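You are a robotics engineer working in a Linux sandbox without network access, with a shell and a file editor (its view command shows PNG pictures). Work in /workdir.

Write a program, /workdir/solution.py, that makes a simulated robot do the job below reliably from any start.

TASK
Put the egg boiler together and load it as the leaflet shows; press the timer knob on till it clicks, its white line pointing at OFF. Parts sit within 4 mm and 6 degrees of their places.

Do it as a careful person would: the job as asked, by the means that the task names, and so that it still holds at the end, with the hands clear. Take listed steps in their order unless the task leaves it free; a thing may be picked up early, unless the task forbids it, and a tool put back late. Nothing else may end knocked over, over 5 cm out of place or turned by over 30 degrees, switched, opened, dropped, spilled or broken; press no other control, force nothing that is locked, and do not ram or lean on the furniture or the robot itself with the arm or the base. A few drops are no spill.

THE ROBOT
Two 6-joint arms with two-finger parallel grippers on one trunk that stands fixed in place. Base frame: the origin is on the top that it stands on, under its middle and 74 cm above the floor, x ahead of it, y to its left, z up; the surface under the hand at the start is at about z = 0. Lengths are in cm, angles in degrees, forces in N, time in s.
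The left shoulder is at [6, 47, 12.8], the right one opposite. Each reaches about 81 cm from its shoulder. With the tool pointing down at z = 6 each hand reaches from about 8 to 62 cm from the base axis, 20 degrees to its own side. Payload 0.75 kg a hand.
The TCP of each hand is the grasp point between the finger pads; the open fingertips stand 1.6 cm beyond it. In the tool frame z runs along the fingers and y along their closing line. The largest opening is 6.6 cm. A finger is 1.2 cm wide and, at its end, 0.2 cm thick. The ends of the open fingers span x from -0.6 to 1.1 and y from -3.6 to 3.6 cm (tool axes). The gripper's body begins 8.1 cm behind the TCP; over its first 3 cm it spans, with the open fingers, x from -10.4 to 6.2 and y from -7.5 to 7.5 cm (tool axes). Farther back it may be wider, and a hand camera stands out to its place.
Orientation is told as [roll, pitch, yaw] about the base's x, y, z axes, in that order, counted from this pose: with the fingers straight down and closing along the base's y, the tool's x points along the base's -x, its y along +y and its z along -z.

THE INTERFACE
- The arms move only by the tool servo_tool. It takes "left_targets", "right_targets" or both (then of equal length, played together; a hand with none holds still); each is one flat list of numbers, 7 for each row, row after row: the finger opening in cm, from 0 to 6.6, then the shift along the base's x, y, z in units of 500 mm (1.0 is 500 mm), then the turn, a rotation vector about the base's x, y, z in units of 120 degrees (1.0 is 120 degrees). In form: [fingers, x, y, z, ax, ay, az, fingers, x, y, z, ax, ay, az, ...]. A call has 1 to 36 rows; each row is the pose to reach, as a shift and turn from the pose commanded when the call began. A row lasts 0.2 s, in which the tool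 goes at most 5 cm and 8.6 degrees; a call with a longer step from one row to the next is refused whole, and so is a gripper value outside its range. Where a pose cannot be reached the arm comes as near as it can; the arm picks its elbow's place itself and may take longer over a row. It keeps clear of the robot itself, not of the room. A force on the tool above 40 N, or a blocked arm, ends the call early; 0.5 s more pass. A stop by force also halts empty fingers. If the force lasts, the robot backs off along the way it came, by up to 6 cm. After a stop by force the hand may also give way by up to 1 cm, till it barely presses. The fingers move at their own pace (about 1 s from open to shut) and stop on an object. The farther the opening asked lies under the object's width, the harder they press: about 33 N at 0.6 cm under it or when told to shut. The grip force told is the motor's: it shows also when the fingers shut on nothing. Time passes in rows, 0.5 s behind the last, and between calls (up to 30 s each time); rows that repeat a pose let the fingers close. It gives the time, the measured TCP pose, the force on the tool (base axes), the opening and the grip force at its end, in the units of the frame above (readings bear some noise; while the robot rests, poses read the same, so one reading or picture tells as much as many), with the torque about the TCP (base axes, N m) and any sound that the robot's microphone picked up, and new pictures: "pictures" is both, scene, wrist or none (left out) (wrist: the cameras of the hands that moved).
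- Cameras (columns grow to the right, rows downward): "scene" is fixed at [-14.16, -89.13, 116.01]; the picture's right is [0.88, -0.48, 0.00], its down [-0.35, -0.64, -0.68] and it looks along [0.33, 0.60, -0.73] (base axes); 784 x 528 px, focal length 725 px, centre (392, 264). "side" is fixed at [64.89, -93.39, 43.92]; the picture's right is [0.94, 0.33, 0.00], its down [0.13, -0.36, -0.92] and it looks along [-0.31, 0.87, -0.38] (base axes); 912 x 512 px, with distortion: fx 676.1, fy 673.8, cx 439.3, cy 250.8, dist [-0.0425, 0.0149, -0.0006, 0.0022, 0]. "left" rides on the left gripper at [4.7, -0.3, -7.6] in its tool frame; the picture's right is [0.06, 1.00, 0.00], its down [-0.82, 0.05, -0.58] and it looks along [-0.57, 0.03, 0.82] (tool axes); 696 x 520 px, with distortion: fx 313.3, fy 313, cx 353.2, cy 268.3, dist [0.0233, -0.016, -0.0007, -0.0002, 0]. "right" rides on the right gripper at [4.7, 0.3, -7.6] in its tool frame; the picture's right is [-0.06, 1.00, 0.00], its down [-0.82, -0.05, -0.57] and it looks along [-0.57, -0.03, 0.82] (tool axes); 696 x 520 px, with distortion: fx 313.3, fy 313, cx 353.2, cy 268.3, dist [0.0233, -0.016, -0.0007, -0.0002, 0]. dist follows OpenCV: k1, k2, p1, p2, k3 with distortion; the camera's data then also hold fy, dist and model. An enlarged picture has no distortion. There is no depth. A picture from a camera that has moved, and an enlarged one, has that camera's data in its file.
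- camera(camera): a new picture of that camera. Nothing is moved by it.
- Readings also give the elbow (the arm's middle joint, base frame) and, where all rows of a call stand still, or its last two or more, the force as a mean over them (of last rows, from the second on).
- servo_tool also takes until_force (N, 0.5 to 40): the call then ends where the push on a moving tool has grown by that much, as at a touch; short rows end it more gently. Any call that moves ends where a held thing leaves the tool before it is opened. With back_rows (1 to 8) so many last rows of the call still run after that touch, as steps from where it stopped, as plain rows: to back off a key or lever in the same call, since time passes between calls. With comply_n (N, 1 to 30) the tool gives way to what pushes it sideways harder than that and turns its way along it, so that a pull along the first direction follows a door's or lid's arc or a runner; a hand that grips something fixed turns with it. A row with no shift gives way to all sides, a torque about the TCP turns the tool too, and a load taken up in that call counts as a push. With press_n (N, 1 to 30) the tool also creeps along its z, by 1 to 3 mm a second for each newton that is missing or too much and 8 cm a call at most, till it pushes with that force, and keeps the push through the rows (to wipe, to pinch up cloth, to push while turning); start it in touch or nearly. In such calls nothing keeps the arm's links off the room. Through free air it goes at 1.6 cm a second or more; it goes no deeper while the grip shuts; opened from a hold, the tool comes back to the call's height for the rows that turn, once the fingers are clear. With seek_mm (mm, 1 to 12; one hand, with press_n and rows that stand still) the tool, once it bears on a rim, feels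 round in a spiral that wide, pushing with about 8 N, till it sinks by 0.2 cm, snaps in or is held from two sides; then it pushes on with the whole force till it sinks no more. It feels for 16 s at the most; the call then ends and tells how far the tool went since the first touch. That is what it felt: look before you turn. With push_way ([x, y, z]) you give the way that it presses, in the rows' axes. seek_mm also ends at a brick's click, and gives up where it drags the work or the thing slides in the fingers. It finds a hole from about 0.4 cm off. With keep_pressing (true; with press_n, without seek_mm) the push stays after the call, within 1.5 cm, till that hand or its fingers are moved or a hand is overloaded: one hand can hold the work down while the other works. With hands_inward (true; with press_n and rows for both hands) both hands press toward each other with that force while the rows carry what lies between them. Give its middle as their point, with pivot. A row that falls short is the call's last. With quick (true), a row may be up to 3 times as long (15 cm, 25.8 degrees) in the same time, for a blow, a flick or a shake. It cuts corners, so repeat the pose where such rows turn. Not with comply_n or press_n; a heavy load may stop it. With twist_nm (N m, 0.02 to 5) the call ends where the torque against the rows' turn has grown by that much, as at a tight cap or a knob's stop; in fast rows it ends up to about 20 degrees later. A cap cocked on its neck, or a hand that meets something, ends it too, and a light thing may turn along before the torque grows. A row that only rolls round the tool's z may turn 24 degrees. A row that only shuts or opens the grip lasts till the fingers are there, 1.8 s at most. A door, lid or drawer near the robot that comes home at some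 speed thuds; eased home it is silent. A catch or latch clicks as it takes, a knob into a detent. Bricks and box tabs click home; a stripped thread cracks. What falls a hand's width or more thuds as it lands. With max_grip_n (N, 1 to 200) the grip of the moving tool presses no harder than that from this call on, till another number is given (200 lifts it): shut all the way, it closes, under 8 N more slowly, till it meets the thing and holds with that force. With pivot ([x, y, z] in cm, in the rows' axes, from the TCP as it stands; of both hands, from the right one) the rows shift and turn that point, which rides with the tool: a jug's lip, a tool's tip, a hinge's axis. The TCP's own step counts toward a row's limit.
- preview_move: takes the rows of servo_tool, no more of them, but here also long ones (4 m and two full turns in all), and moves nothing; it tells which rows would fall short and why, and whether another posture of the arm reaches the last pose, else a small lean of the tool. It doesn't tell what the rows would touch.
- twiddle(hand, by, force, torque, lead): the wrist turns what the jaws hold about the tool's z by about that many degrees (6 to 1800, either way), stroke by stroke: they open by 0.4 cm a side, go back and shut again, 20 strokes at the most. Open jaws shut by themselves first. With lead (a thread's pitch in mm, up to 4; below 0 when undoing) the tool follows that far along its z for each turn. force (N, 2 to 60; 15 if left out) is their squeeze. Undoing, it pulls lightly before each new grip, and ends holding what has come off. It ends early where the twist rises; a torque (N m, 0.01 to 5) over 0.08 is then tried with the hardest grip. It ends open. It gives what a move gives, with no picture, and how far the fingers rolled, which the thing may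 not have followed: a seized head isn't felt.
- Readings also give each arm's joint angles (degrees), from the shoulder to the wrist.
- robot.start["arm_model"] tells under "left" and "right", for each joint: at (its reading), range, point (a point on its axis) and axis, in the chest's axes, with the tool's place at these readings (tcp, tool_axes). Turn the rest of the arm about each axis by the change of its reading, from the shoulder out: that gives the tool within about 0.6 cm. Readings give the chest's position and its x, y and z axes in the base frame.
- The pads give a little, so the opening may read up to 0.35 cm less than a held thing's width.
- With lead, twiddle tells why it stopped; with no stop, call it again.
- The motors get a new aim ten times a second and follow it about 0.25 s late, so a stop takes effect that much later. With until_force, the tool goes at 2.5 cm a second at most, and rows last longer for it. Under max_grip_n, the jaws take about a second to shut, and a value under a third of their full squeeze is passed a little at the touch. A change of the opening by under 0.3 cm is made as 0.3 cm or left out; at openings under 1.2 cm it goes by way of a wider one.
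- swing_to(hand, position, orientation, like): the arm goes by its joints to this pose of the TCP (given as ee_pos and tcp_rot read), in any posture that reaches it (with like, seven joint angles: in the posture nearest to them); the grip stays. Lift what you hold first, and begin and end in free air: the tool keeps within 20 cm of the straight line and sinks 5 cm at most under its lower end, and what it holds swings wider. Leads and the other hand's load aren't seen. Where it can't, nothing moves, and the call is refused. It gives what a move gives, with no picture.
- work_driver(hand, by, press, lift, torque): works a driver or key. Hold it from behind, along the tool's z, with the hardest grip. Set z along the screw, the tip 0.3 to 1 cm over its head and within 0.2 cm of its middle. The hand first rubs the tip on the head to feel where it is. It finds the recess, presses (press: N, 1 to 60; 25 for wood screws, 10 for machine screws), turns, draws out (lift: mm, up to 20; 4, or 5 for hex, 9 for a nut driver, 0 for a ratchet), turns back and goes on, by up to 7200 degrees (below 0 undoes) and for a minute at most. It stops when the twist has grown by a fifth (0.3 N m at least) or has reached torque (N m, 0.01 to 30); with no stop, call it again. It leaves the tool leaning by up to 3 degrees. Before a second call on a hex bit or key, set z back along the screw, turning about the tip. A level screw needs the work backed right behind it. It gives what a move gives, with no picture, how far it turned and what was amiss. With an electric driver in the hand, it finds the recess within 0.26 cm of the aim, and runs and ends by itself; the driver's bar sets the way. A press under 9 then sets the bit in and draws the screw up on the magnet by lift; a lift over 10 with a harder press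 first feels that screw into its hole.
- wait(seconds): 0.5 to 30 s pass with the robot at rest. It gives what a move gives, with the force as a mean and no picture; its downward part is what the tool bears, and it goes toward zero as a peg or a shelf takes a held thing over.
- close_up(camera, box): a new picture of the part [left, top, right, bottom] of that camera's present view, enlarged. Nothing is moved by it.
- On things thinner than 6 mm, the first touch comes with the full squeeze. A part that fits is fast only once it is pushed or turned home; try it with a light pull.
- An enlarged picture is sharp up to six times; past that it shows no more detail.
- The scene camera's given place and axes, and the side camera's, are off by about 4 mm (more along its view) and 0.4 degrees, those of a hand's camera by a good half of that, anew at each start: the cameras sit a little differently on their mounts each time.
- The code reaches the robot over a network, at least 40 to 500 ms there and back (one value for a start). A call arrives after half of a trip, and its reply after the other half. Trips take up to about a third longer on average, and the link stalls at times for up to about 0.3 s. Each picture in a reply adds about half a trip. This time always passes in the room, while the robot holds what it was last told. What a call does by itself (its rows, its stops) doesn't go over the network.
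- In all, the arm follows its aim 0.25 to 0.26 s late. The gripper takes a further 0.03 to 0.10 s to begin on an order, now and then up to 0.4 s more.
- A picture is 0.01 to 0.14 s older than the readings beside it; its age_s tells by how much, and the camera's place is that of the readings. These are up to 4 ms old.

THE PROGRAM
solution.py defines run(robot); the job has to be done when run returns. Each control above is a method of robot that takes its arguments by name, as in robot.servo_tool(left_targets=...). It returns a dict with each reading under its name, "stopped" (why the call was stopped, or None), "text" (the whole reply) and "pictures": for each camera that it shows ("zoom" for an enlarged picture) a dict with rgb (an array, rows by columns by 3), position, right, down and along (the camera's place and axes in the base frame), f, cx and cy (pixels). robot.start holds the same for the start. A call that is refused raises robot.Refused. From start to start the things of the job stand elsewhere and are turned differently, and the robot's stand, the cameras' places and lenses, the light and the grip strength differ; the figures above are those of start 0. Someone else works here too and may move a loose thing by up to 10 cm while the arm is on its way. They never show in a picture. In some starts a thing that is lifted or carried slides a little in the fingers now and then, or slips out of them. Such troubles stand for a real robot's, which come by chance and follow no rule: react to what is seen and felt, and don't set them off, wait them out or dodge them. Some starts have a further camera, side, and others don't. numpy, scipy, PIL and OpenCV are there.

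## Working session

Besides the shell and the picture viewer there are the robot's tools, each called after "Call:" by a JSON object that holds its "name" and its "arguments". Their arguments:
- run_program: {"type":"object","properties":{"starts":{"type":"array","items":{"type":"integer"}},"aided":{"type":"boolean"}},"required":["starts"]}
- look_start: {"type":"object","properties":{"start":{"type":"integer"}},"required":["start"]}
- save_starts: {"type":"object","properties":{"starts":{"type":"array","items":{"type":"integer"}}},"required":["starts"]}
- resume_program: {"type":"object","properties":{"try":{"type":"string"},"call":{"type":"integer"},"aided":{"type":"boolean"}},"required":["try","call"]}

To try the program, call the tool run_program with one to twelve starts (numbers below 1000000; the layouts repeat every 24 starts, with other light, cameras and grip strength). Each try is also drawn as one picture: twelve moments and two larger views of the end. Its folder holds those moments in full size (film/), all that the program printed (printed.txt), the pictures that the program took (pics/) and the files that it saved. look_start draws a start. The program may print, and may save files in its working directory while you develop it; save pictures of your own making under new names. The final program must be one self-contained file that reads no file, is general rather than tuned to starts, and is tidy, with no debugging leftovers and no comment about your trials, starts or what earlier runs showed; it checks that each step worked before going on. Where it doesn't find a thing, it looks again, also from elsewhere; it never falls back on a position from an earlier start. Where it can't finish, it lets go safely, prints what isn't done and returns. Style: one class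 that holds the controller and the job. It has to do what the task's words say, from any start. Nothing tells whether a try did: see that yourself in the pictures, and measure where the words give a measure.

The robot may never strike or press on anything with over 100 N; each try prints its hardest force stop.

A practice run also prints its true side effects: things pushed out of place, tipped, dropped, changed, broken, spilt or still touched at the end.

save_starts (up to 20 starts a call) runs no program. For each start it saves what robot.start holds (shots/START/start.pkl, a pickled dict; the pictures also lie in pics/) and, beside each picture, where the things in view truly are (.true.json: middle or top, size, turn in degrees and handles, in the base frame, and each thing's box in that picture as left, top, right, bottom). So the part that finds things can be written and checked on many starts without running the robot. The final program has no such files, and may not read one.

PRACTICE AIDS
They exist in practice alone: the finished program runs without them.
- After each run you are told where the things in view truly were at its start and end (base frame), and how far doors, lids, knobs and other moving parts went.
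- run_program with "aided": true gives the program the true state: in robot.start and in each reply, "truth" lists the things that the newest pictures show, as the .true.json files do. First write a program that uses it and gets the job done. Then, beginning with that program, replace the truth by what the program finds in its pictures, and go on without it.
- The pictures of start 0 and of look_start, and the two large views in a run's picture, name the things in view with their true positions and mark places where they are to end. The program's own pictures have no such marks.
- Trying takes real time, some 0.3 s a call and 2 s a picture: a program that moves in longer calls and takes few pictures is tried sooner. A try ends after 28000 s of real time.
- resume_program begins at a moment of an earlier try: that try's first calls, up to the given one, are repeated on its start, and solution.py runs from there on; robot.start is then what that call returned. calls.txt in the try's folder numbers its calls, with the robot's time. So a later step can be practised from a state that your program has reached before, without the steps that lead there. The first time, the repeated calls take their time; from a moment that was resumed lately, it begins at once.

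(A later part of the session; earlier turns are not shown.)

View /workdir/view/b.png

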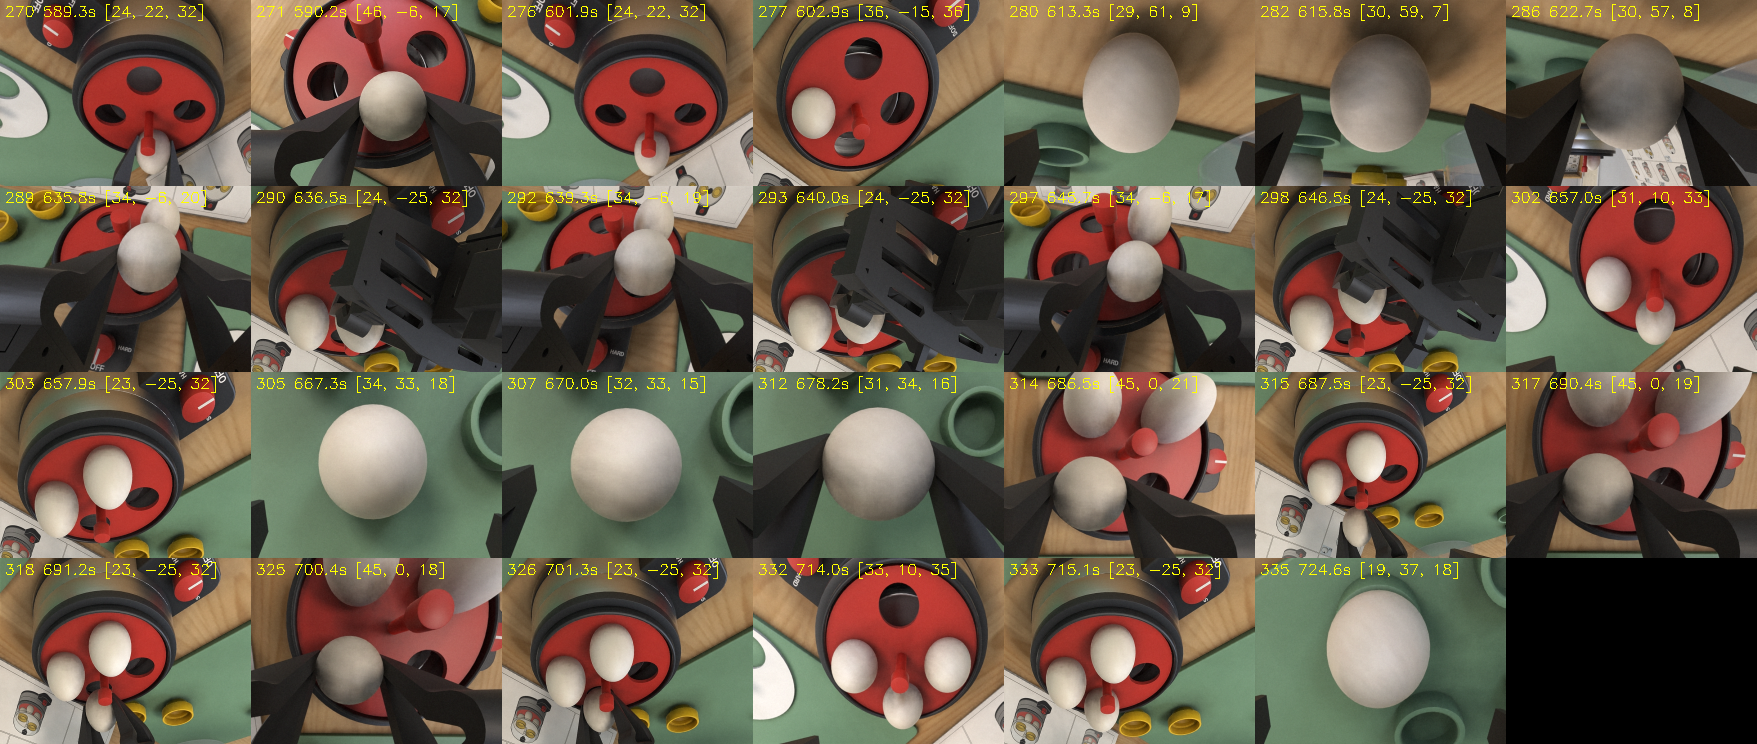

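View /workdir/view/a.png

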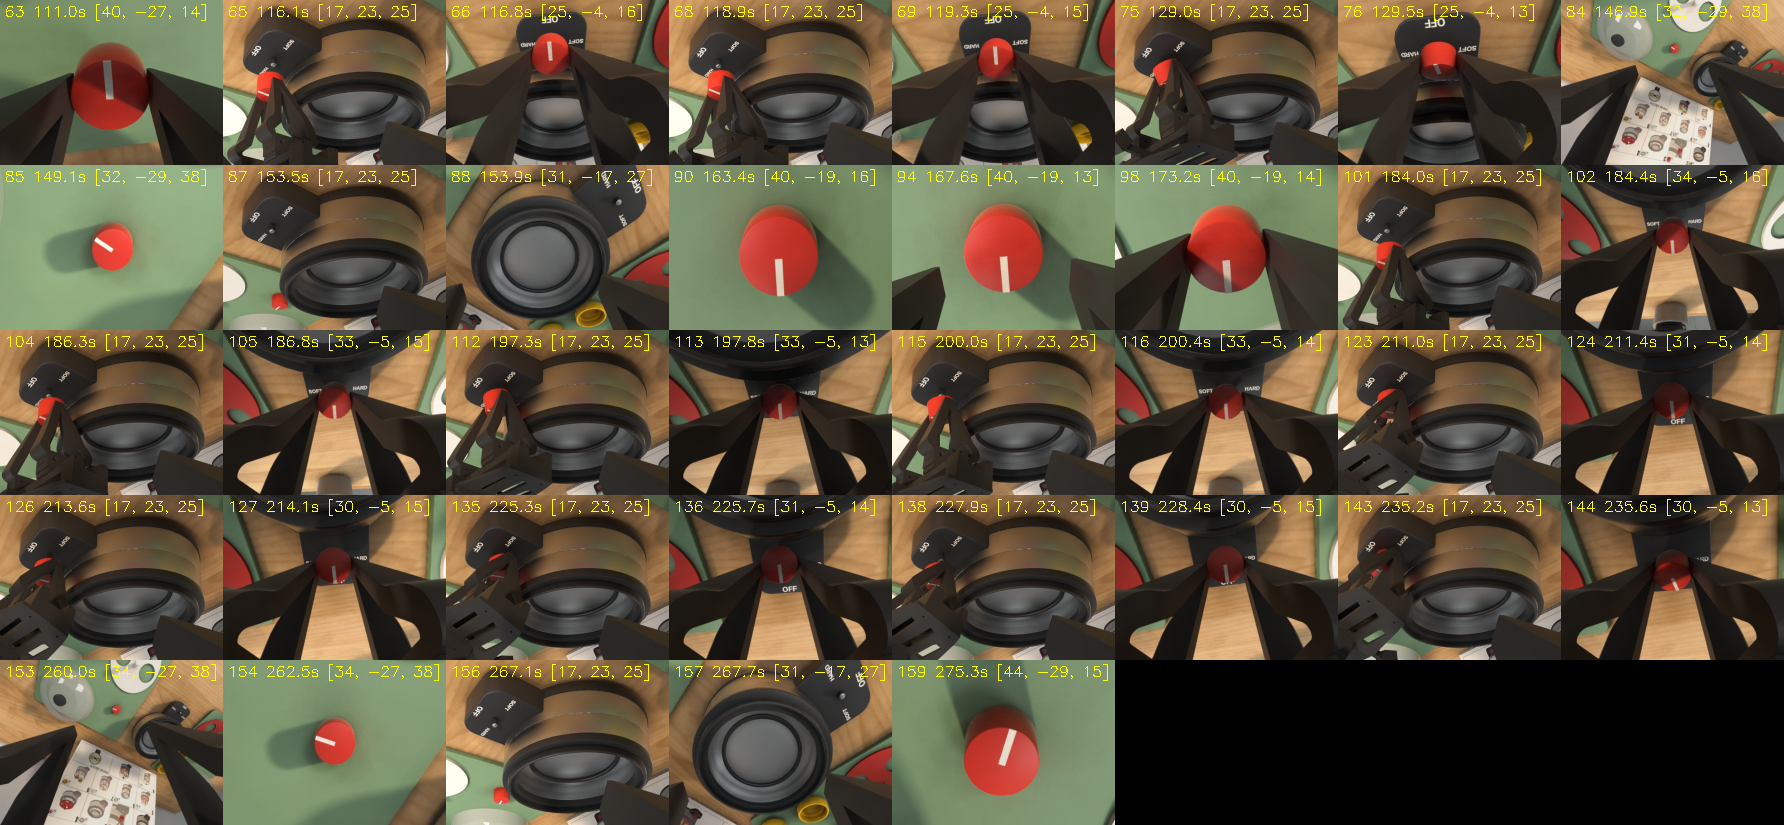

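```bash
cd /workdir; wc -l core.py; cmp core.py solution.py && echo same; ls runs | tail -5; cat ed.py; sed -n 1,330p core.py
```

```text
1513 core.py
same
038_start153
038_start154
038_start155
039_start145
040_start145
"""tiny edit helpers: from ed import *; load('core.py'); rep(a,b); swap(start,end,new); store()"""
S={}
def load(f): S['f']=f; S['s']=open(f).read()
def rep(a,b,n=1):
    assert S['s'].count(a)==n,(a,S['s'].count(a)); S['s']=S['s'].replace(a,b)
def swap(start,end,new):
    s=S['s']; assert s.count(start)==1,(start,s.count(start)); i=s.index(start); k=s.index(end,i); S['s']=s[:i]+new+s[k:]
def store(): open(S['f'],'w').write(S['s'])
"""Assemble and load the egg boiler as its leaflet shows.

Every part has a model of its shape. Its outline is fitted to the cameras' pictures in one Kalman
filter that also learns the arms' joint offsets and the cameras' mounts. Grasps are chosen by reach
and clearance, and each part is looked at again once it has been let go.
Lengths are in cm and angles in radians unless they are written with DEG.
"""
import heapq
import re
from collections import Counter, namedtuple
from contextlib import suppress
from functools import lru_cache, partial

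import cv2
import numpy as np
from scipy.spatial import ConvexHull
from scipy.spatial.transform import Rotation

DEG = np.pi / 180
HANDS = ("left", "right")
JOINT_AXES = (2, 1, 1, 2, 1, 2)


# ---------------------------------------------------------------- rigid motions (4 x 4, stackable)

def rigid(shift=(0, 0, 0), turn=(0, 0, 0)):
    shift, turn = np.broadcast_arrays(np.asarray(shift, float), np.asarray(turn, float))
    T = np.zeros(shift.shape[:-1] + (4, 4))
    T[..., :3, :3] = Rotation.from_rotvec(turn.reshape(-1, 3).copy()).as_matrix().reshape(T[..., :3, :3].shape)
    T[..., :3, 3], T[..., 3, 3] = shift, 1
    return T


def about(axis, angle):
    return rigid(turn=np.multiply.outer(angle, np.eye(3)[axis]))


def along(axis, length):
    return rigid(np.multiply.outer(length, np.eye(3)[axis]))


def turn_of(T):
    return Rotation.from_matrix(T[..., :3, :3].reshape(-1, 3, 3)).as_rotvec().reshape(T.shape[:-2] + (3,))


def moved(T, points):
    return points @ T[..., :3, :3].swapaxes(-1, -2) + T[..., None, :3, 3]


def lean_of(T):
    return np.arctan2(norm(T[..., :2, 2]), T[..., 2, 2])


def adjoint(T):
    """Turns a twist (turn, shift) in the frame T into one in T's parent."""
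    R = T[:3, :3]
    return np.block([[R, 0 * R], [np.cross(T[:3, 3], R.T).T, R]])


def norm(vectors):
    return np.linalg.norm(vectors, axis=-1)


def unit(vectors):
    return vectors / (norm(vectors)[..., None] + 1e-12)


inv = np.linalg.inv


# ---------------------------------------------------------------- shapes

# Weights on the log of (red, green, blue, the least of them, the most) that rise where a picture
# passes onto a thing of that colour.
COLOURS = {"red": (1, -1, 0, 0, 0), "yellow": (.5, .5, -1, 0, 0), "white": (.3, -.6, .3, 1, -.55),
           "black": (-.4, -.35, -.25, 0, 0), "steel": (-.1, -.5, 1, 0, 0), "haze": (0, 0, 1, 0, 0)}
WEIGHTS = np.array(list(COLOURS.values()))
WHITE = list(COLOURS).index("white")
CELL = 0.025


def channels(rgb):
    return np.log(np.dstack([rgb, rgb.min(-1), rgb.max(-1)]) + 12)


def band(r0, r1, z0, z1):
    return [(r0, z0), (r1, z0), (r1, z1), (r0, z1)]


def solid(profile, colour=None, at=(0, 0), half=(0, 0), kind="opaque", lowest=-9, key=False):
    """An (r, z) profile swept round a point, or round a rectangle with the half sides `half`.

    It holds a distance table and samples of its edges with the normals of the faces that meet there.
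    kind is opaque, clear, hole (cuts the solids before it) or mark (an outline without a body).
    Edges under `lowest` are left out. A key solid is one that shows how its part is turned.
    """
    profile, at, half = np.array(profile, float), np.array(at, float), np.array(half, float)
    count = 96 if profile[:, 0].max() > 3 else 48
    angle = np.arange(count + 1) * 2 * np.pi / count
    facet = np.c_[np.cos(angle), np.sin(angle)]
    out = unit(facet[1:] + facet[:-1])
    core = at + np.sign(out) * half
    rim, rim_out = core, out
    if half.any():
        for side in facet[:-1:count // 4].round():
            across = np.array([-side[1], side[0]])
            offsets = np.linspace(-1, 1, 30)[:, None] * across * half
            rim, rim_out = np.r_[rim, at + side * half + offsets], np.r_[rim_out, side + 0 * offsets]
    step = np.roll(profile, -1, 0) - profile
    normal = unit(np.c_[step[:, 1], -step[:, 0]])

    def swept(rz, directions, origin=0):
        return np.c_[origin + rz[0] * directions, np.full(len(directions), rz[1])]

    edges = []
    for i, corner in enumerate(profile):
        if corner[0] > 0 and (kind != "hole" or corner[0] == profile[:, 0].min()):
            edges.append((swept(corner, rim_out, rim), swept(normal[i - 1], rim_out), swept(normal[i], rim_out)))
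        if normal[i, 0] > 0.05 and kind != "hole":
            pieces = int(norm(step[i]) / 0.25) + 1
            edges += [(swept(corner + (k + 0.5) / pieces * step[i], out, core), swept(normal[i], facet[:-1]),
                       swept(normal[i], facet[1:])) for k in range(pieces)]
    edges = np.concatenate(edges, axis=1)
    low = np.array([-3, profile[:, 1].min() - 3])
    filled = np.zeros(((profile.max(0) + 3 - low) / CELL).astype(int)[::-1], np.uint8)
    for mirror in (1, -1):
        cv2.fillPoly(filled, [((profile * (mirror, 1) - low) / CELL).round().astype(np.int32)], 1)
    table = CELL * (cv2.distanceTransform(1 - filled, cv2.DIST_L2, 0) - cv2.distanceTransform(filled, cv2.DIST_L2, 0))
    colour = list(COLOURS).index(colour) if colour else -1
    return {"colour": colour, "kind": kind, "key": key, "at": at, "half": half, "low": low, "table": table,
            "bore": profile[:, 0].min(), "edges": edges[:, edges[0, :, 2] > lowest]}


def distance(body, points):
    """From points to a solid, negative inside; a hole has its bore for an inside. True up to 3 cm."""
    r = norm(np.maximum(np.abs(points[..., :2] - body["at"]) - body["half"], 0))
    if body["kind"] == "hole":
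        return r - body["bore"]
    rows, columns = body["table"].shape
    return body["table"][np.clip((points[..., 2] - body["low"][1]) / CELL + 0.5, 0, rows - 1).astype(int),
                         np.minimum((r - body["low"][0]) / CELL + 0.5, columns - 1).astype(int)]


def shape(solids, circles, turns=1, **more):
    """A part: its solids, the (radius, height, colour, sign) circles by which it is first spotted,
    and how many of its turns about z look alike (0: all of them)."""
    points = np.concatenate([s["edges"][0] for s in solids])
    hull = points[ConvexHull(points).vertices]
    hull = hull[np.unique((hull / 0.8).round(), axis=0, return_index=True)[1]]
    middle = (points.min(0) + points.max(0)) / 2
    return {"solids": solids, "circles": circles, "turns": turns, "hull": hull, "middle": middle,
            "radius": norm(points - middle).max(), **more}


def holes(places, bore, colour):
    return [solid(band(bore, bore + 1, 0, .4), colour, place, kind="hole", key=True) for place in places]


def post(top, colour=None):
    return solid([(0, .4), (.5, .4), (.5, top - 1.3), (.8, top - 1.3), (.8, top), (0, top)], colour)


EGG_HOLES = [(3.1, 3.1), (3.1, -3.1), (-3.1, -3.1), (-3.1, 3.1)]
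CUP_HOLES = [(0, 4.1), (0, -4.1)]
EGG = [(2.15 * np.sin(a) * (1 + .11 * np.cos(a)), -2.85 * np.cos(a)) for a in np.linspace(0, np.pi, 33)]
# Directions spread evenly over the sphere, among which an egg's axis is sought.
AXES = np.array([(np.sqrt(1 - z * z) * np.cos(2.39996 * i), np.sqrt(1 - z * z) * np.sin(2.39996 * i), z)
                 for i, z in enumerate(np.linspace(-1, 1, 4000))])

# Origins lie under the middle of each part, an egg's at its middle. The base's x points at OFF.
SHAPES = {
    "base": shape([
        solid([(6.67, 6.2), (8.35, 6.2), (8.35, 7), (7.65, 7), (7.65, 7.8), (7.45, 7.8), (7.45, 7), (6.67, 7)],
              "black"),
        solid(band(4.78, 5.25, 4, 4.37), "black"),
        solid([(0, 0), (8.28, 0), (8.28, 6.1), (6.9, 6.1), (6.9, 3.95), (0, 3.95)]),
        solid(band(0, 1.8, 0, 3.1), "black", (9.5, 0), (2.15, 1.65), lowest=.2, key=True)],
        [(8.35, 6.6, "black", 1), (6.67, 6.4, "black", -1), (4.78, 3.4, "black", -1)]),
    "knob": shape([solid([(0, 0), (1.4, 0), (1.365, 1.78), (0, 1.78)], "red"),
                   solid(band(0, .02, 1.78, 1.8), "white", (.66, 0), (.67, .11), "mark", key=True)],
                  [(1.4, 1.1, "red", 1)]),
    "dish": shape([solid(band(0, 4.6, 1.56, 1.6), "steel", kind="mark"),
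                   solid([(0, 0), (4.6, 0), (4.6, 1.5), (4.5, 1.5), (4.5, .1), (0, .1)])], [(4.6, 1.6, "steel", 1)], 0),
    "egg rack": shape([solid(band(0, 7.27, 0, .4), "red"), *holes(EGG_HOLES, 1.74, "red"), post(5.2, "red")],
                      [(7.2, .3, "red", 1)], 4),
    "egg": shape([solid(EGG, "white")], [(2.3, 2.4, "white", 1)], 0),
    "ring": shape([solid([(7.9, 0), (8.15, 0), (8.15, 6), (7.65, 6), (7.65, 6.8), (7.45, 6.8), (7.45, 6), (6.7, 6),
                          (6.7, 5.7), (7.9, 5.7)], "haze", kind="clear")],
                  [(6.7, 5.8, "haze", -1), (8.15, 5.8, "haze", 1)], 0),
    "cup rack": shape([solid(band(0, 7.24, 0, .4), "white"), *holes(CUP_HOLES, 2.34, "white"), post(4.6)],
                      [(7.2, .3, "white", 1)], 2),
    "cup": shape([solid(band(0, 2.8, 1.3, 2.8), "yellow"),
                  solid([(0, 0), (1.5, 0), (2.1, .6), (2.1, 1.3), (0, 1.3)], "yellow", key=True),
                  solid(band(0, 2.5, 2.78, 2.8), "black", kind="mark", key=True)],
                 [(2.8, 2.1, "yellow", 1)], 0),
    "lid": shape([solid([(0, 0), (8.15, 0), (8.15, 2.6), (7, 4.6), (3.8, 6.1), (0, 6.12)], "haze", kind="clear"),
                  solid([(0, 6.12), (.9, 6.12), (.9, 7.15), (1.5, 7.15), (1.5, 8.32), (0, 8.4)], "black")],
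                 [(1.5, 7.7, "black", 1), (8.15, 1.5, "haze", 1)], 0),
}
PARTS = ["base", "knob", "dish", "egg rack", "egg 1", "egg 2", "egg 3", "egg 4", "ring", "cup rack",
         "cup 1", "cup 2", "lid"]
PROBES = [(0, 0), (0, 0), (.15, .15), (-.15, -.15), (.15, -.15), (-.15, .15)]  # offsets for a part that catches
BOARD = 0.8
SWELL = 0.5
Setback = RuntimeError  # a step did not work; the job recovers and tries again


def kind_of(name):
    return name.rstrip(" 1234")


def parts_of(kind):
    return [name for name in PARTS if kind_of(name) == kind]


def other_of(hand):
    return HANDS[hand == "left"]


def tipped(name, T):
    """Whether a part that should stand lies on its side or on its head."""
    return kind_of(name) != "egg" and lean_of(T) > 45 * DEG


def resting(name, turns, point):
    """Poses of the part with these turns, its middle over the point and its lowest corner level with it."""
    model = SHAPES[kind_of(name)]
    poses = turns @ rigid(-model["middle"])
    return rigid(point) @ along(2, -moved(poses, model["hull"])[..., 2].min(-1)) @ poses


# The gripper in its tool frame, as convex blocks; the fingers' y counts from their pads.
FINGER = [[(x, y, 1.6) for x in (-.08, .9) for y in (0, .17)]
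          + [(-2, .5, -3), (2.4, .5, -3), (-1.9, 2.8, -3), (1.9, 2.8, -3)],
          [(x, y, z) for x, z in ((-2, -3), (2.3, -2.6), (3.1, -3.3), (3.1, -4.6), (-2.6, -4.3), (-2, -7.5), (2, -7.5))
           for y in (.5, 2.9)]]
TIP = np.array([.41, 0, 1.6])
BODY = [[(x, y, z) for x in xs for y in (-wide, wide) for z in zs] for xs, wide, zs in (
    ((-2.3, 2.3), 7.5, (-7.2, -10.2)), ((2.3, 6.2), 1.2, (-6.6, -8.9)), ((-10.8, -3), 2.8, (-9.2, -14)),
    ((-3.5, 3.2), 3.2, (-10, -22)))]


def gripper_blocks(opening):
    return [(np.array(block) + (0, opening / 2, 0)) * (1, side, 1) for block in FINGER for side in (1, -1)] + [
        np.array(block, float) for block in BODY]


@lru_cache
def gripper_cloud(opening):
    """Points on the gripper's edges; the two fingertips come first."""
    lines = [np.linspace(block[a], block[b], int(norm(block[a] - block[b]) / (.5 if i < 2 else 1.3)) + 2)
             for i, block in enumerate(gripper_blocks(opening))
             for a, b in {tuple(sorted(face[[k, k - 1]])) for face in ConvexHull(block).simplices for k in range(3)}]
    return np.unique(np.concatenate(lines).round(1), axis=0)


# How each kind is gripped: at (r, z), with the fingertips `reach` beyond that and, given room, `deeper`
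# still; the width there, the openings to come and to go with, the squeeze (N), the most that the tool may
# lean (degrees), the heights over its seat from which the part comes down and at which it enters, and
# how far it is carried in a row.
Grip = namedtuple("Grip", "r z reach deeper width come go force lean above enters pace")
GRIPS = {
    "knob": Grip(0, 1.2, .5, .2, 2.8, 4, 3.5, 200, 45, 3, 1.2, 3),
    "dish": Grip(4.55, 1.35, .35, .5, .1, 1.3, .6, 200, 20, 5, .9, 3),
    "egg rack": Grip(0, 4.55, .5, .7, 1.6, 6.6, 4, 200, 45, 3.5, 1.3, 3),
    "egg": Grip(0, -.3, .8, .6, 4.3, 6.5, 5.4, 19, 55, 4, .9, 1.6),
    "ring": Grip(7.42, 5.85, .8, .6, 1.45, 4, 2.8, 200, 35, 7, 1.3, 3),
    "cup rack": Grip(0, 3.95, .5, .7, 1.6, 6.6, 4, 200, 50, 3.5, 1.3, 3),
    "cup": Grip(0, 2.15, .4, .3, 5.6, 6.6, 6.6, 12, 45, 3.5, 1.4, 2),
    "lid": Grip(0, 7.75, .5, .6, 3, 6.6, 5, 200, 55, 6, 1.3, 3),
}

# What each kind rests on in the end, and where.
SEATS = {"knob": ("base", [(10.83, 0, 3.02)]), "dish": ("base", [(0, 0, 4)]), "egg rack": ("base", [(0, 0, 7)]),
         "egg": ("egg rack", [(*hole, 2.2) for hole in EGG_HOLES]), "ring": ("base", [(0, 0, 7)]),
         "cup rack": ("ring", [(0, 0, 6)]), "cup": ("cup rack", [(*hole, -.9) for hole in CUP_HOLES]),
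         "lid": ("ring", [(0, 0, 6)])}


class EggBoilerJob:
    """The controller of both arms and the job that they do."""

    def __init__(self, robot):
        self.robot = robot
        model = robot.start["arm_model"]
        self.shoulder = {h: np.add(model[h]["point"][1], robot.start["chest position"]) for h in HANDS}
        joints = np.array([model["left"]["point"][j] for j in (1, 3, 5)] + [model["left"]["tcp"]])
        self.links = norm(np.diff(joints, axis=0))
        self.limits = DEG * np.array([(-170, 170), (-90, 78), (22, 163), (-168, 168), (16, 121), (-168, 168)])
        self.sag, self.play = DEG * np.array([(0, -1.1, -.6, 0, 0, 0), (.3, .7, .4, .12, .12, .3)])
        self.stiffness = np.array([4300, 26500, 22700, 1040, 3710, 1040])  # N cm for each radian
        self.slack = {h: np.zeros(6) for h in HANDS}
        self.opening = {h: 6.6 for h in HANDS}
        self.begun = {}  # where each part that has been handled first stood
        self.done, self.gaps, self.surveys, self.tried = set(), {}, 0, []
        self.tries, self.clicked, self.hand, self.source = Counter(), False, "left", None
        self.reading = robot.start
        self.joints = {h: self.read_joints(h) for h in HANDS}
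        self.lens = {name: robot.start["pictures"][name] for name in HANDS}

        # The filter: six errors (turn, shift) for each frame, and for each arm's joint offsets.
        frames = list(HANDS) + [c + " camera" for c in self.lens] + PARTS
        self.slot = {n: slice(6 * i, 6 * i + 6) for i, n in enumerate(frames + [h + " joints" for h in HANDS])}
        self.cov = np.eye(6 * len(self.slot))
        self.offset = {h: np.zeros(6) for h in HANDS}
        self.parent, self.local, self.votes = {}, {}, {}
        for hand in HANDS:
            self.put(hand, rigid(), None, .2 * DEG, .1)
            self.cov[self.slot[hand + " joints"], self.slot[hand + " joints"]] = np.diag(
                (DEG * np.array([2, 1, 1.2, 3.5, 2, 3.5])) ** 2)
        for name, lens in self.lens.items():
            T = rigid(lens["position"])
            T[:3, :3] = np.transpose([lens["right"], lens["down"], lens["along"]])
            self.put(name + " camera", rigid(T[:3, 3], turn_of(T)), name, .4 * DEG, .4)

    # ------------------------------------------------------------ kinematics

    def chain(self, hand, q):
        """The frames of the six joints and of the tool, for angles (heading, upper arm's lean, elbow,
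        forearm's roll, wrist's bend, tool's roll)."""
        upper, fore, tool = self.links
        frames = [rigid(self.shoulder[hand])]
        for i, (axis, length) in enumerate(zip(JOINT_AXES, (0, upper, 0, fore, 0, tool))):
            frames.append(frames[-1] @ about(axis, q[..., i]) @ along(2, length))
        return frames

    def angles(self, hand, T, least=0):
        """Joint angles for tool poses, with the wrist bent forward and the elbow up and bent by `least` or more."""
        upper, fore, tool = self.links
        wrist = T[..., :3, 3] - tool * T[..., :3, 2] - self.shoulder[hand]
```

```bash
cd /workdir; sed -n 330,720p core.py
```

```text
        wrist = T[..., :3, 3] - tool * T[..., :3, 2] - self.shoulder[hand]
        span = norm(wrist)
        heading = np.arctan2(wrist[..., 1], wrist[..., 0])
        elbow = np.arccos(np.clip((span ** 2 - upper ** 2 - fore ** 2) / (2 * upper * fore), -1, np.cos(least)))
        lean = np.arccos(wrist[..., 2] / span) - np.arctan2(fore * np.sin(elbow), upper + fore * np.cos(elbow))
        R = inv(about(2, heading) @ about(1, lean + elbow)) @ T
        return np.stack([heading, lean, elbow, np.arctan2(R[..., 1, 2], R[..., 0, 2]),
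                         np.arccos(np.clip(R[..., 2, 2], -1, 1)), np.arctan2(R[..., 2, 1], -R[..., 2, 0])], -1)

    def read_joints(self, hand):
        turn = Rotation.from_euler("xyz", self.reading[hand + "_tcp_rot"], degrees=True).as_rotvec()
        return self.angles(hand, rigid(self.reading[hand + "_ee_pos"], turn) @ about(1, np.pi))

    def solve(self, hand, T):
        """The joint readings at which the tool truly stands at T. The elbow never straightens, or it might flip."""
        return self.angles(hand, T @ inv(self.local[hand]), 19 * DEG) - self.offset[hand]

    def strain(self, hand, T, roughly=False):
        """How awkward poses are for the arm; infinite where it cannot take them or has its wrist over its
        shoulder. Those that it needs to take only roughly may lie beyond its reach."""
        q = self.solve(hand, T)
        room = np.minimum(q - self.limits[:, 0], self.limits[:, 1] - q)
        cost = np.maximum(1 - room / (DEG * np.array([20, 10, 20, 20, 15, 20])), 0) ** 2 @ (1, 1, 2, 1, 1, 1)
        allowed = (room > 0) | roughly & (np.arange(6) == 2) & (q < np.pi / 2)
        ahead = np.sin(q[..., 1:3].cumsum(-1)) @ self.links[:2] > 8
        return np.where(allowed.all(-1) & ahead, cost + .05 * (q[..., [3, 5]] ** 2).sum(-1), np.inf)

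    # ------------------------------------------------------------ the filter

    def pose(self, name):
        if name in HANDS:
            return self.tool_poses(name, self.joints[name])
        return self.pose(self.parent[name]) @ self.local[name] if self.parent[name] else self.local[name]

    def twists(self, name):
        """How each of the filter's errors moves that frame."""
        S = self.twists(self.parent[name]) if self.parent[name] else np.zeros((6, len(self.cov)))
        S[:, self.slot[name]] = adjoint(self.pose(name))
        if name in HANDS:
            frames = self.chain(name, self.joints[name] + self.offset[name])
            S[:, self.slot[name + " joints"]] = np.transpose(
                [adjoint(T)[:, axis] for T, axis in zip(frames, JOINT_AXES)])
        return S

    def put(self, name, T, parent, turn, shift, pivot=(0, 0, 0)):
        """Set a frame anew, unsure by `turn` about `pivot` and by `shift`, in its own axes."""
        self.parent[name], self.local[name] = parent, inv(self.pose(parent)) @ T if parent else T
        self.cov[self.slot[name]] = self.cov[:, self.slot[name]] = 0
        self.loosen(name, turn, shift, pivot)

    def loosen(self, name, turn, shift, pivot=(0, 0, 0)):
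        spread = adjoint(rigid(pivot)) * np.r_[np.broadcast_to(turn, 3), np.broadcast_to(shift, 3)]
        self.cov[self.slot[name], self.slot[name]] += spread @ spread.T

    def nudge(self, change):
        for name, T in self.local.items():
            self.local[name] = T @ rigid(change[self.slot[name]][3:], change[self.slot[name]][:3])
        for hand in HANDS:
            self.offset[hand] = self.offset[hand] + change[self.slot[hand + " joints"]]

    def snapshot(self):
        return tuple(part.copy() for part in (self.parent, self.local, self.offset, self.votes, self.cov))

    def restore(self, state):
        self.parent, self.local, self.offset, self.votes, self.cov = (part.copy() for part in state)

    def known(self):
        """The parts whose poses are known, with those of all that they rest on."""
        names = []
        for name in PARTS:
            if name in self.local and self.parent[name] in (None, *HANDS, *names):
                names.append(name)
        return names

    def carried(self, name):
        return name in HANDS or bool(self.parent[name]) and self.carried(self.parent[name])

    def forget(self, name):
        self.local.pop(name, None)
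        self.votes.pop(name, None)

    def middle(self, name):
        return moved(self.pose(name), SHAPES[kind_of(name)]["middle"][None])[0]

    # ------------------------------------------------------------ seeing

    def project(self, view, points):
        """Pixels and depths of points in the base frame."""
        seen = moved(inv(self.pose(view["frame"])), points)
        depth = np.maximum(seen[..., 2], .1)
        return seen[..., :2] / depth[..., None] * view["f"] + (view["cx"] - .5, view["cy"] - .5), depth

    def picture(self, camera, points=None, margin=1.5):
        """A picture enlarged round these points, or of the whole view; None if they lie outside it."""
        size = np.array(self.lens[camera]["rgb"].shape[1::-1])
        low, high = np.zeros(2), size
        if points is not None:
            pixels, depth = self.project({**self.lens[camera], "frame": camera + " camera"}, points)
            pad = margin * self.lens[camera]["f"] / depth.mean()
            low, high = np.maximum(pixels.min(0) - pad, 0), np.minimum(pixels.max(0) + pad, size)
            if (high - low < pad).any():
                return None
            half = size / 2 * max(((high - low) / size).max(), 1 / 5)
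            centre = np.clip((low + high) / 2, half, size - half)
            low, high = centre - half, centre + half
        reply = self.robot.close_up(camera=camera, box=[int(round(c)) for c in (*low, *high)])
        self.listen(reply)
        shot = reply["pictures"]["zoom"]
        return {"frame": camera + " camera", "f": shot["f"], "cx": shot["cx"], "cy": shot["cy"], "size": size,
                "image": cv2.GaussianBlur(shot["rgb"].astype(np.float32), (0, 0), 1)}

    @staticmethod
    def sample(image, pixels):
        pixels = pixels.astype(np.float32)
        return cv2.remap(image, pixels[..., 0], pixels[..., 1], cv2.INTER_LINEAR, borderMode=cv2.BORDER_REPLICATE)

    def in_view(self, view, points):
        """Which points lie in the picture and behind neither gripper."""
        pixels, depth = self.project(view, points)
        free = (pixels > 4).all(-1) & (pixels < view["size"] - 5).all(-1) & (depth > 1)
        for hand in HANDS:
            to_tool = inv(self.pose(hand))
            eye, ends = (to_tool @ self.pose(view["frame"]))[:3, 3], moved(to_tool, points[free])
            blocks = gripper_blocks(self.reading[hand + "_gripper_width"])
            hidden = np.zeros(len(ends), bool)
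            for block in blocks[:4] if view["frame"].startswith(hand) else blocks:
                planes = ConvexHull(block).equations
                gap, rate = .15 - planes[:, 3] - planes[:, :3] @ eye, (ends - eye) @ planes[:, :3].T + 1e-9
                hidden |= (np.where(rate < 0, gap / rate, 0).max(1, initial=0)
                           < np.where(rate > 0, gap / rate, 1).min(1, initial=1))
            free[free] = ~hidden
        return free

    def outline(self, view, name, T, spacing=5, others=True):
        """The part's outline as it would show at T: its points, their normals and (key flag, colour, 0)."""
        eye = (inv(T) @ self.pose(view["frame"]))[:3, 3]
        found = []
        for body in SHAPES[kind_of(name)]["solids"]:
            if body["colour"] >= 0:
                points, one, two = body["edges"]
                a, b = ((eye - points) * one).sum(1), ((eye - points) * two).sum(1)
                keep = np.nonzero(a * b < 0)[0]
                cells = self.project(view, moved(T, points[keep]))[0] // spacing
                keep = keep[np.unique(cells @ (1e5, 1), return_index=True)[1]]
                normals = unit(np.abs(b[keep, None]) * one[keep] + np.abs(a[keep, None]) * two[keep])
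                found.append(np.stack([points[keep], normals, 0 * normals + (body["key"], body["colour"], 0)]))
        edge = np.concatenate(found, axis=1)
        edge = edge[:, self.in_view(view, moved(T, edge[0]))]
        # Drop what a solid hides, a clear one from close by, and what has its own colour for a background.
        start = moved(T, edge[0] + .1 * edge[1])
        ray = unit(self.pose(view["frame"])[:3, 3] - start)
        keep = np.ones(len(start), bool)
        for other in [name] + [n for n in self.known() if others and n != name]:
            model, to_part = SHAPES[kind_of(other)], inv(T if other == name else self.pose(other))
            origin, way = moved(to_part, start), ray @ to_part[:3, :3].T
            nearest = ((model["middle"] - origin) * way).sum(1)
            near = np.nonzero(keep & (norm(origin + nearest[:, None] * way - model["middle"]) < model["radius"]))[0]
            steps = nearest[near, None] + np.arange(model["radius"], -model["radius"], -.03 * spacing)
            trace = origin[near, None] + steps[..., None] * way[near, None]
            hit = np.zeros(steps.shape, int)
            for body in model["solids"]:
                if body["kind"] != "mark":
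                    inside, alike = distance(body, trace) < 0, edge[2, near, 1:2] == body["colour"]
                    if body["kind"] == "clear" and other != name:
                        alike = edge[2, near, 1:2] == WHITE
                        inside &= (np.abs(steps) < 1.5) & (alike | (steps > 0))
                    hit = np.where(inside, (1 + alike) * (body["kind"] != "hole"), hit)
            first = np.arange(len(near)), (hit > 0).argmax(1)
            keep[near] = (hit[first] == 0) | (hit[first] == 1) & (steps[first] < .3)
        return edge[:, keep]

    def trace(self, view, T, edge):
        """An outline in the picture: pixels, outward directions, and how a twist moves it outward."""
        points, camera = moved(T, edge[0]), self.pose(view["frame"])
        pixels, depth = self.project(view, points)
        out = unit(edge[1] @ T[:3, :3].T @ camera[:3, :2])
        slope = np.c_[out * view["f"], -(out * (pixels - (view["cx"], view["cy"]))).sum(1)] / depth[:, None]
        slope = slope @ camera[:3, :3].T
        return pixels, out, np.c_[np.cross(points, slope), slope]

    def best_shift(self, view, pixels, out, edge, window):
        """The shift of an outline within the window that best parts its colours, and its score."""
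        step = max(1.5, window / 12)
        grid = np.mgrid[-window:window + .1:step, -window:window + .1:step].reshape(2, -1, 1).transpose(1, 2, 0)
        inner, outer = (channels(self.sample(view["image"], pixels + grid + side * (step + 1) * out))
                        for side in (-1, 1))
        score = np.clip(((inner - outer) * WEIGHTS[edge[2, :, 1].astype(int)]).sum(2), -.1, .25).mean(1) / .25
        best = (score - .03 * norm(grid[:, 0]) / window).argmax()
        return grid[best, 0], score[best]

    def edges(self, view, pixels, out, edge, reach, shaded=False):
        """The likeliest edge across each outline point, and its strength from 0 to 1. In the hand's
        shade, white may be darker than its background."""
        steps = np.arange(-reach - 2, reach + 2.1, .5)
        line = pixels[:, None] + steps[:, None] * out[:, None]
        rgb = sum(self.sample(view["image"], line + side * out[:, None, ::-1] * (1, -1)) for side in (-2, 0, 2)) / 3
        feature = (channels(rgb) * WEIGHTS[edge[2, :, 1:2].astype(int)]).sum(2)
        drop, change, steps = (feature[:, :-4] - feature[:, 4:]) / 2, norm(rgb[:, :-4] - rgb[:, 4:]), steps[2:-2]
        if shaded:
            drop = np.maximum(drop, (edge[2, :, 1:2] == WHITE) * .4 * change / (norm(rgb[:, 2:-2]) + 20))
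        before, here, after = change[:, :-2], change[:, 1:-1], change[:, 2:]
        drop = np.where((here > before) & (here >= after), np.maximum(drop[:, 1:-1] - .006, 0), 0)
        best = (drop / (drop + .08) * np.exp(-(steps[1:-1] / reach) ** 2)).argmax(1)
        at = np.arange(len(pixels)), best
        fine = np.clip((before[at] - after[at]) / np.minimum(before[at] - 2 * here[at] + after[at], -1e-6), -1, 1)
        return pixels + (steps[best + 1] + fine / 4)[:, None] * out, drop[at] / (drop[at] + .015)

    def fit(self, view, name, keys=True, fixed=None):
        """Update the filter from the part's outline, with or without its key solids, or from a fixed one.
        Gives the share of it that the picture bears out, or None if too little of it is in view."""
        def outline():
            whole = self.outline(view, name, self.pose(name)) if fixed is None else fixed
            return whole[:, whole[2, :, 0] <= keys]

        edge, change = outline(), np.zeros(len(self.cov))
        if edge.shape[1] < 12:
            return None
        prior = inv(self.cov)
        S = self.twists(name) - self.twists(view["frame"])
        pixels, out, slope = self.trace(view, self.pose(name), edge)
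        doubt = np.sqrt(np.einsum("ij,jk,ik->i", slope, S @ self.cov @ S.T, slope)).max()
        depth = self.project(view, moved(self.pose(name), edge[0]))[1].mean()
        scale = view["f"] / depth
        shift, _ = self.best_shift(view, pixels, out, edge, min(3 * doubt + 3, (5 if name == "base" else 3) * scale))
        noise, swell = np.hypot(.5, .02 * scale), 0
        for turn, reach in enumerate(np.geomspace(np.clip(doubt, 4, max(4, .8 * scale)), 2 + noise, 6)):
            if turn in (2, 4):
                edge = outline()
                if edge.shape[1] < 12:
                    return 0
            pixels, out, _ = self.trace(view, self.pose(name), edge)
            target, strength = self.edges(view, pixels + shift * (turn == 0), out, edge, reach, depth < 20)
            S = self.twists(name) - self.twists(view["frame"])
            miss = ((pixels + shift * (turn == 0) - target) * out).sum(1) - swell
            for _ in range(3):
                weight = strength / (1 + (miss / max(noise, reach / 3)) ** 2) ** 2 * min(1, 40 / len(miss)) / noise ** 2
                pixels, _, slope = self.trace(view, self.pose(name), edge)
                miss = ((pixels - target) * out).sum(1)
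                # Blur swells or shrinks a whole outline by part of a pixel; that is estimated along.
                share = weight / (weight.sum() + 1 / SWELL ** 2)
                weighed = (slope - share @ slope).T * weight
                information = prior + S.T @ (weighed @ slope) @ S
                step = np.linalg.solve(information, -prior @ change - S.T @ (weighed @ miss))
                self.nudge(step)
                change += step
                miss += slope @ (S @ step)
                swell = share @ miss
                miss -= swell
        self.cov = inv(information)
        self.cov = (self.cov + self.cov.T) / 2
        borne, key = strength / (1 + (miss / (2 * noise)) ** 4), edge[2, :, 0] > 0
        if name in self.votes:
            self.vote(view, name, target, out, weight)
        support = min(borne.mean(), borne[key].mean() + .15) if key.sum() > 8 else borne.mean()
        return support - max(change @ prior @ change - 25, 0) / 100

    def vote(self, view, name, pixels, out, weight):
        """Add up how badly each axis explains an egg's outline. One view leaves two axes open, which
        mirror each other; the sum over several views tells them apart."""
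        rays = (pixels - (view["cx"] - .5, view["cy"] - .5)) / view["f"]
        normals = unit(np.c_[out, -(out * rays).sum(1)]) @ self.pose(view["frame"])[:3, :3].T
        cosines = np.linspace(-1, 1, 101)
        extent = (np.c_[np.sqrt(1 - cosines ** 2), cosines] @ np.transpose(EGG)).max(1)
        gaps = np.interp(AXES @ normals.T, cosines, extent)
        gaps -= gaps @ (np.linalg.pinv(normals * np.sqrt(weight)[:, None]) * np.sqrt(weight)).T @ normals.T
        pixel = norm(self.middle(name) - self.pose(view["frame"])[:3, 3]) / view["f"]
        cost = np.log(1 + gaps ** 2 / (.02 ** 2 + pixel ** 2 / 4)) @ weight * 20 / (weight.sum() + 1e-9)
        self.votes[name] = self.votes[name] + cost

    def favoured(self, name):
        """Poses of an egg where it is, with its axes in the order of the votes."""
        x, y, z = AXES[np.argsort(self.votes[name])[:150]].T
        return rigid(self.pose(name)[:3, 3]) @ about(2, np.arctan2(y, x)) @ about(1, np.arccos(z))

    def point(self, name, T):
        self.put(name, T, self.parent[name], (.08, .08, .01), .7)

    def match(self, view, name, keys=True):
        """Fit the part. An egg is then turned to the axis that its views favour, if that is another."""
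        support, votes = self.fit(view, name, keys), self.votes.get(name)
        if support and name in self.votes and votes[AXES @ self.pose(name)[:3, 2] > .98].min() > votes.min() + 1:
            self.point(name, self.favoured(name)[0])
            support, self.votes[name] = self.fit(view, name), votes
        return support

    def unsettle(self, name, shift):
        """Allow for a part's having moved by about `shift`. What stands on the table or has been seen
        to sit right keeps its height, and but for an egg it stays flat."""
        model, egg = SHAPES[kind_of(name)], kind_of(name) == "egg"
        free = self.parent[name] in HANDS or (not self.parent[name] if egg else name in set(self.begun) - self.done)
        self.loosen(name, np.array([free or egg, free or egg, model["turns"] > 0]) * shift / model["radius"],
                    np.array([1, 1, free or .1 * egg]) * shift, model["middle"])

    def track(self, view, name):
        """Fit a known part and, if that goes poorly, once more as if it had moved. The freer a fit, the more of
        it must be borne out. Gives that share: 0 if the part is not there, None if the view cannot tell."""
        before = best = self.snapshot()
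        seen, keys = 0, SHAPES[kind_of(name)]["turns"] > 0 and not tipped(name, self.pose(name))
        for shift in (0, .7):
            if seen < self.enough(name) + .15:
                self.restore(before)
                if shift and name in self.votes:
                    self.point(name, self.likeliest(view, name, self.favoured(name)[:150:4], .6)[0])
                self.unsettle(name, shift)
                S = adjoint(inv(self.pose(name)))[3:] @ (self.twists(name) - self.twists(view["frame"]))
                needed = max(seen, self.enough(name) - .07) + .175 * ((S @ self.cov @ S.T).diagonal().max() > .4)
                support = self.match(view, name, keys)
                if support is None and not shift:
                    seen = None
                    break
                if support and support > needed:
                    seen, best = support, self.snapshot()
        self.restore(best)
        if seen is None and "rack" in name and name not in self.done:  # a full rack shows by what it bears
            shares = [self.track(view, load) for load in self.known() if self.parent[load] == name]
            return max((share for share in shares if share is not None), default=None)
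        return seen

    @staticmethod
    def enough(name):
        return {"ring": .3, "lid": .3, "base": .4, "egg": .5}.get(kind_of(name), .5)

    def hull(self, *names):
        return np.concatenate([moved(self.pose(name), SHAPES[kind_of(name)]["hull"]) for name in names])

    def footing(self, name):
        return np.r_[self.middle(name)[:2], self.hull(name)[:, 2].min()]

    def look(self, camera, *names):
        """Take a close picture of these parts and track them; tells of the last one."""
        view = self.picture(camera, self.hull(*names))
        return view and [self.track(view, name) for name in names][-1]

    def discover(self, view, name):
        """Search a whole picture for the part, and make sure of it in a close one."""
        before = self.snapshot()
        if not self.find(view, name):
            return False
        turned, model = self.pose(name) @ about(2, np.arange(0, 360, 45) * DEG), SHAPES[kind_of(name)]
        close = self.picture(view["frame"].split()[0], moved(turned, model["hull"]).reshape(-1, 3))
        spot = np.r_[moved(turned, model["middle"][None]).mean(0)[0, :2], self.level(name) if self.parent[name] else 0]
        self.restore(before)
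        return self.find(close, name, [spot])

    def level(self, name):
        """How much higher the part rests on the boiler than on the table; 0 before its turn has come."""
        return self.places(name)[0][2] - self.lies(name)[0, 2, 3] if name in self.begun else 0

    def spots(self, view, name, level):
        """Free places at this level at which the picture shows the part's circles, the best first."""
        cell = .25
        x, y = np.mgrid[6:68:cell, -62:62:cell]
        ground = np.dstack([x, y, np.full(x.shape, level)])
        score, circles = 0, SHAPES[kind_of(name)]["circles"]
        for radius, height, colour, sign in circles:
            points = ground + (0, 0, height + BOARD)
            feature = channels(self.sample(view["image"], self.project(view, points)[0])) @ COLOURS[colour]
            slope = np.array(np.gradient(cv2.GaussianBlur(feature, (0, 0), 1.2)))
            free = cv2.resize(self.in_view(view, points[::4, ::4].reshape(-1, 3)).astype(float).reshape(
                points[::4, ::4].shape[:2]), feature.shape[::-1]) > .9
            slope *= free / (np.hypot(*slope) + .02)
            cells = int(radius / cell) + 5
            offsets = np.mgrid[-cells:cells + 1, -cells:cells + 1] * cell
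            span = np.hypot(*offsets) + 1e-9
            ring = np.exp(-((span - radius) / .35) ** 2)
            kernels = -sign * offsets / span * ring / ring.sum() / len(circles)
            score = score + sum(cv2.filter2D(s, -1, k, borderType=cv2.BORDER_CONSTANT) for s, k in zip(slope, kernels))
        peaks = (score == cv2.dilate(score, np.ones((11, 11)))) & (score > .15)
        if level:
            peaks &= norm(ground[..., :2] - self.places(name)[0][:2]) < 11
        for other in self.known():
            radius = SHAPES[kind_of(other)]["radius"]
            rival = kind_of(other) == kind_of(name) or not level and radius > SHAPES[kind_of(name)]["radius"] / 2
            if rival and self.parent[other] not in HANDS:
                peaks &= norm(ground[..., :2] - self.middle(other)[:2]) > .55 * radius + 1
        return list(ground[peaks][np.argsort(-score[peaks])][:4])

    def lies(self, name):
        """The ways in which a loose part may rest, as poses over a point of the table, upright first. After
        a fall a small part may have tipped over, and a large one may lean on something."""
        around = about(2, np.arange(0, 360, 20) * DEG)
        if kind_of(name) == "egg":
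            return np.concatenate([along(2, [3, 4.2]), along(2, 2.3) @ around @ about(1, 90 * DEG)])
        if name not in self.begun:
            return along(2, [0 if name == "base" else .7])
        ends, lean = ((0, 180), 90) if kind_of(name) in ("knob", "cup") else ((0,), 22)
        return resting(name, np.r_[about(1, DEG * np.array(ends)), around @ about(1, lean * DEG)], (0, 0, .7))

    def put_loose(self, name, T, level=0):
        """Enter a part that rests at about T, on the table or, higher up, on the boiler."""
        support = SEATS[kind_of(name)][0] if level else None
```

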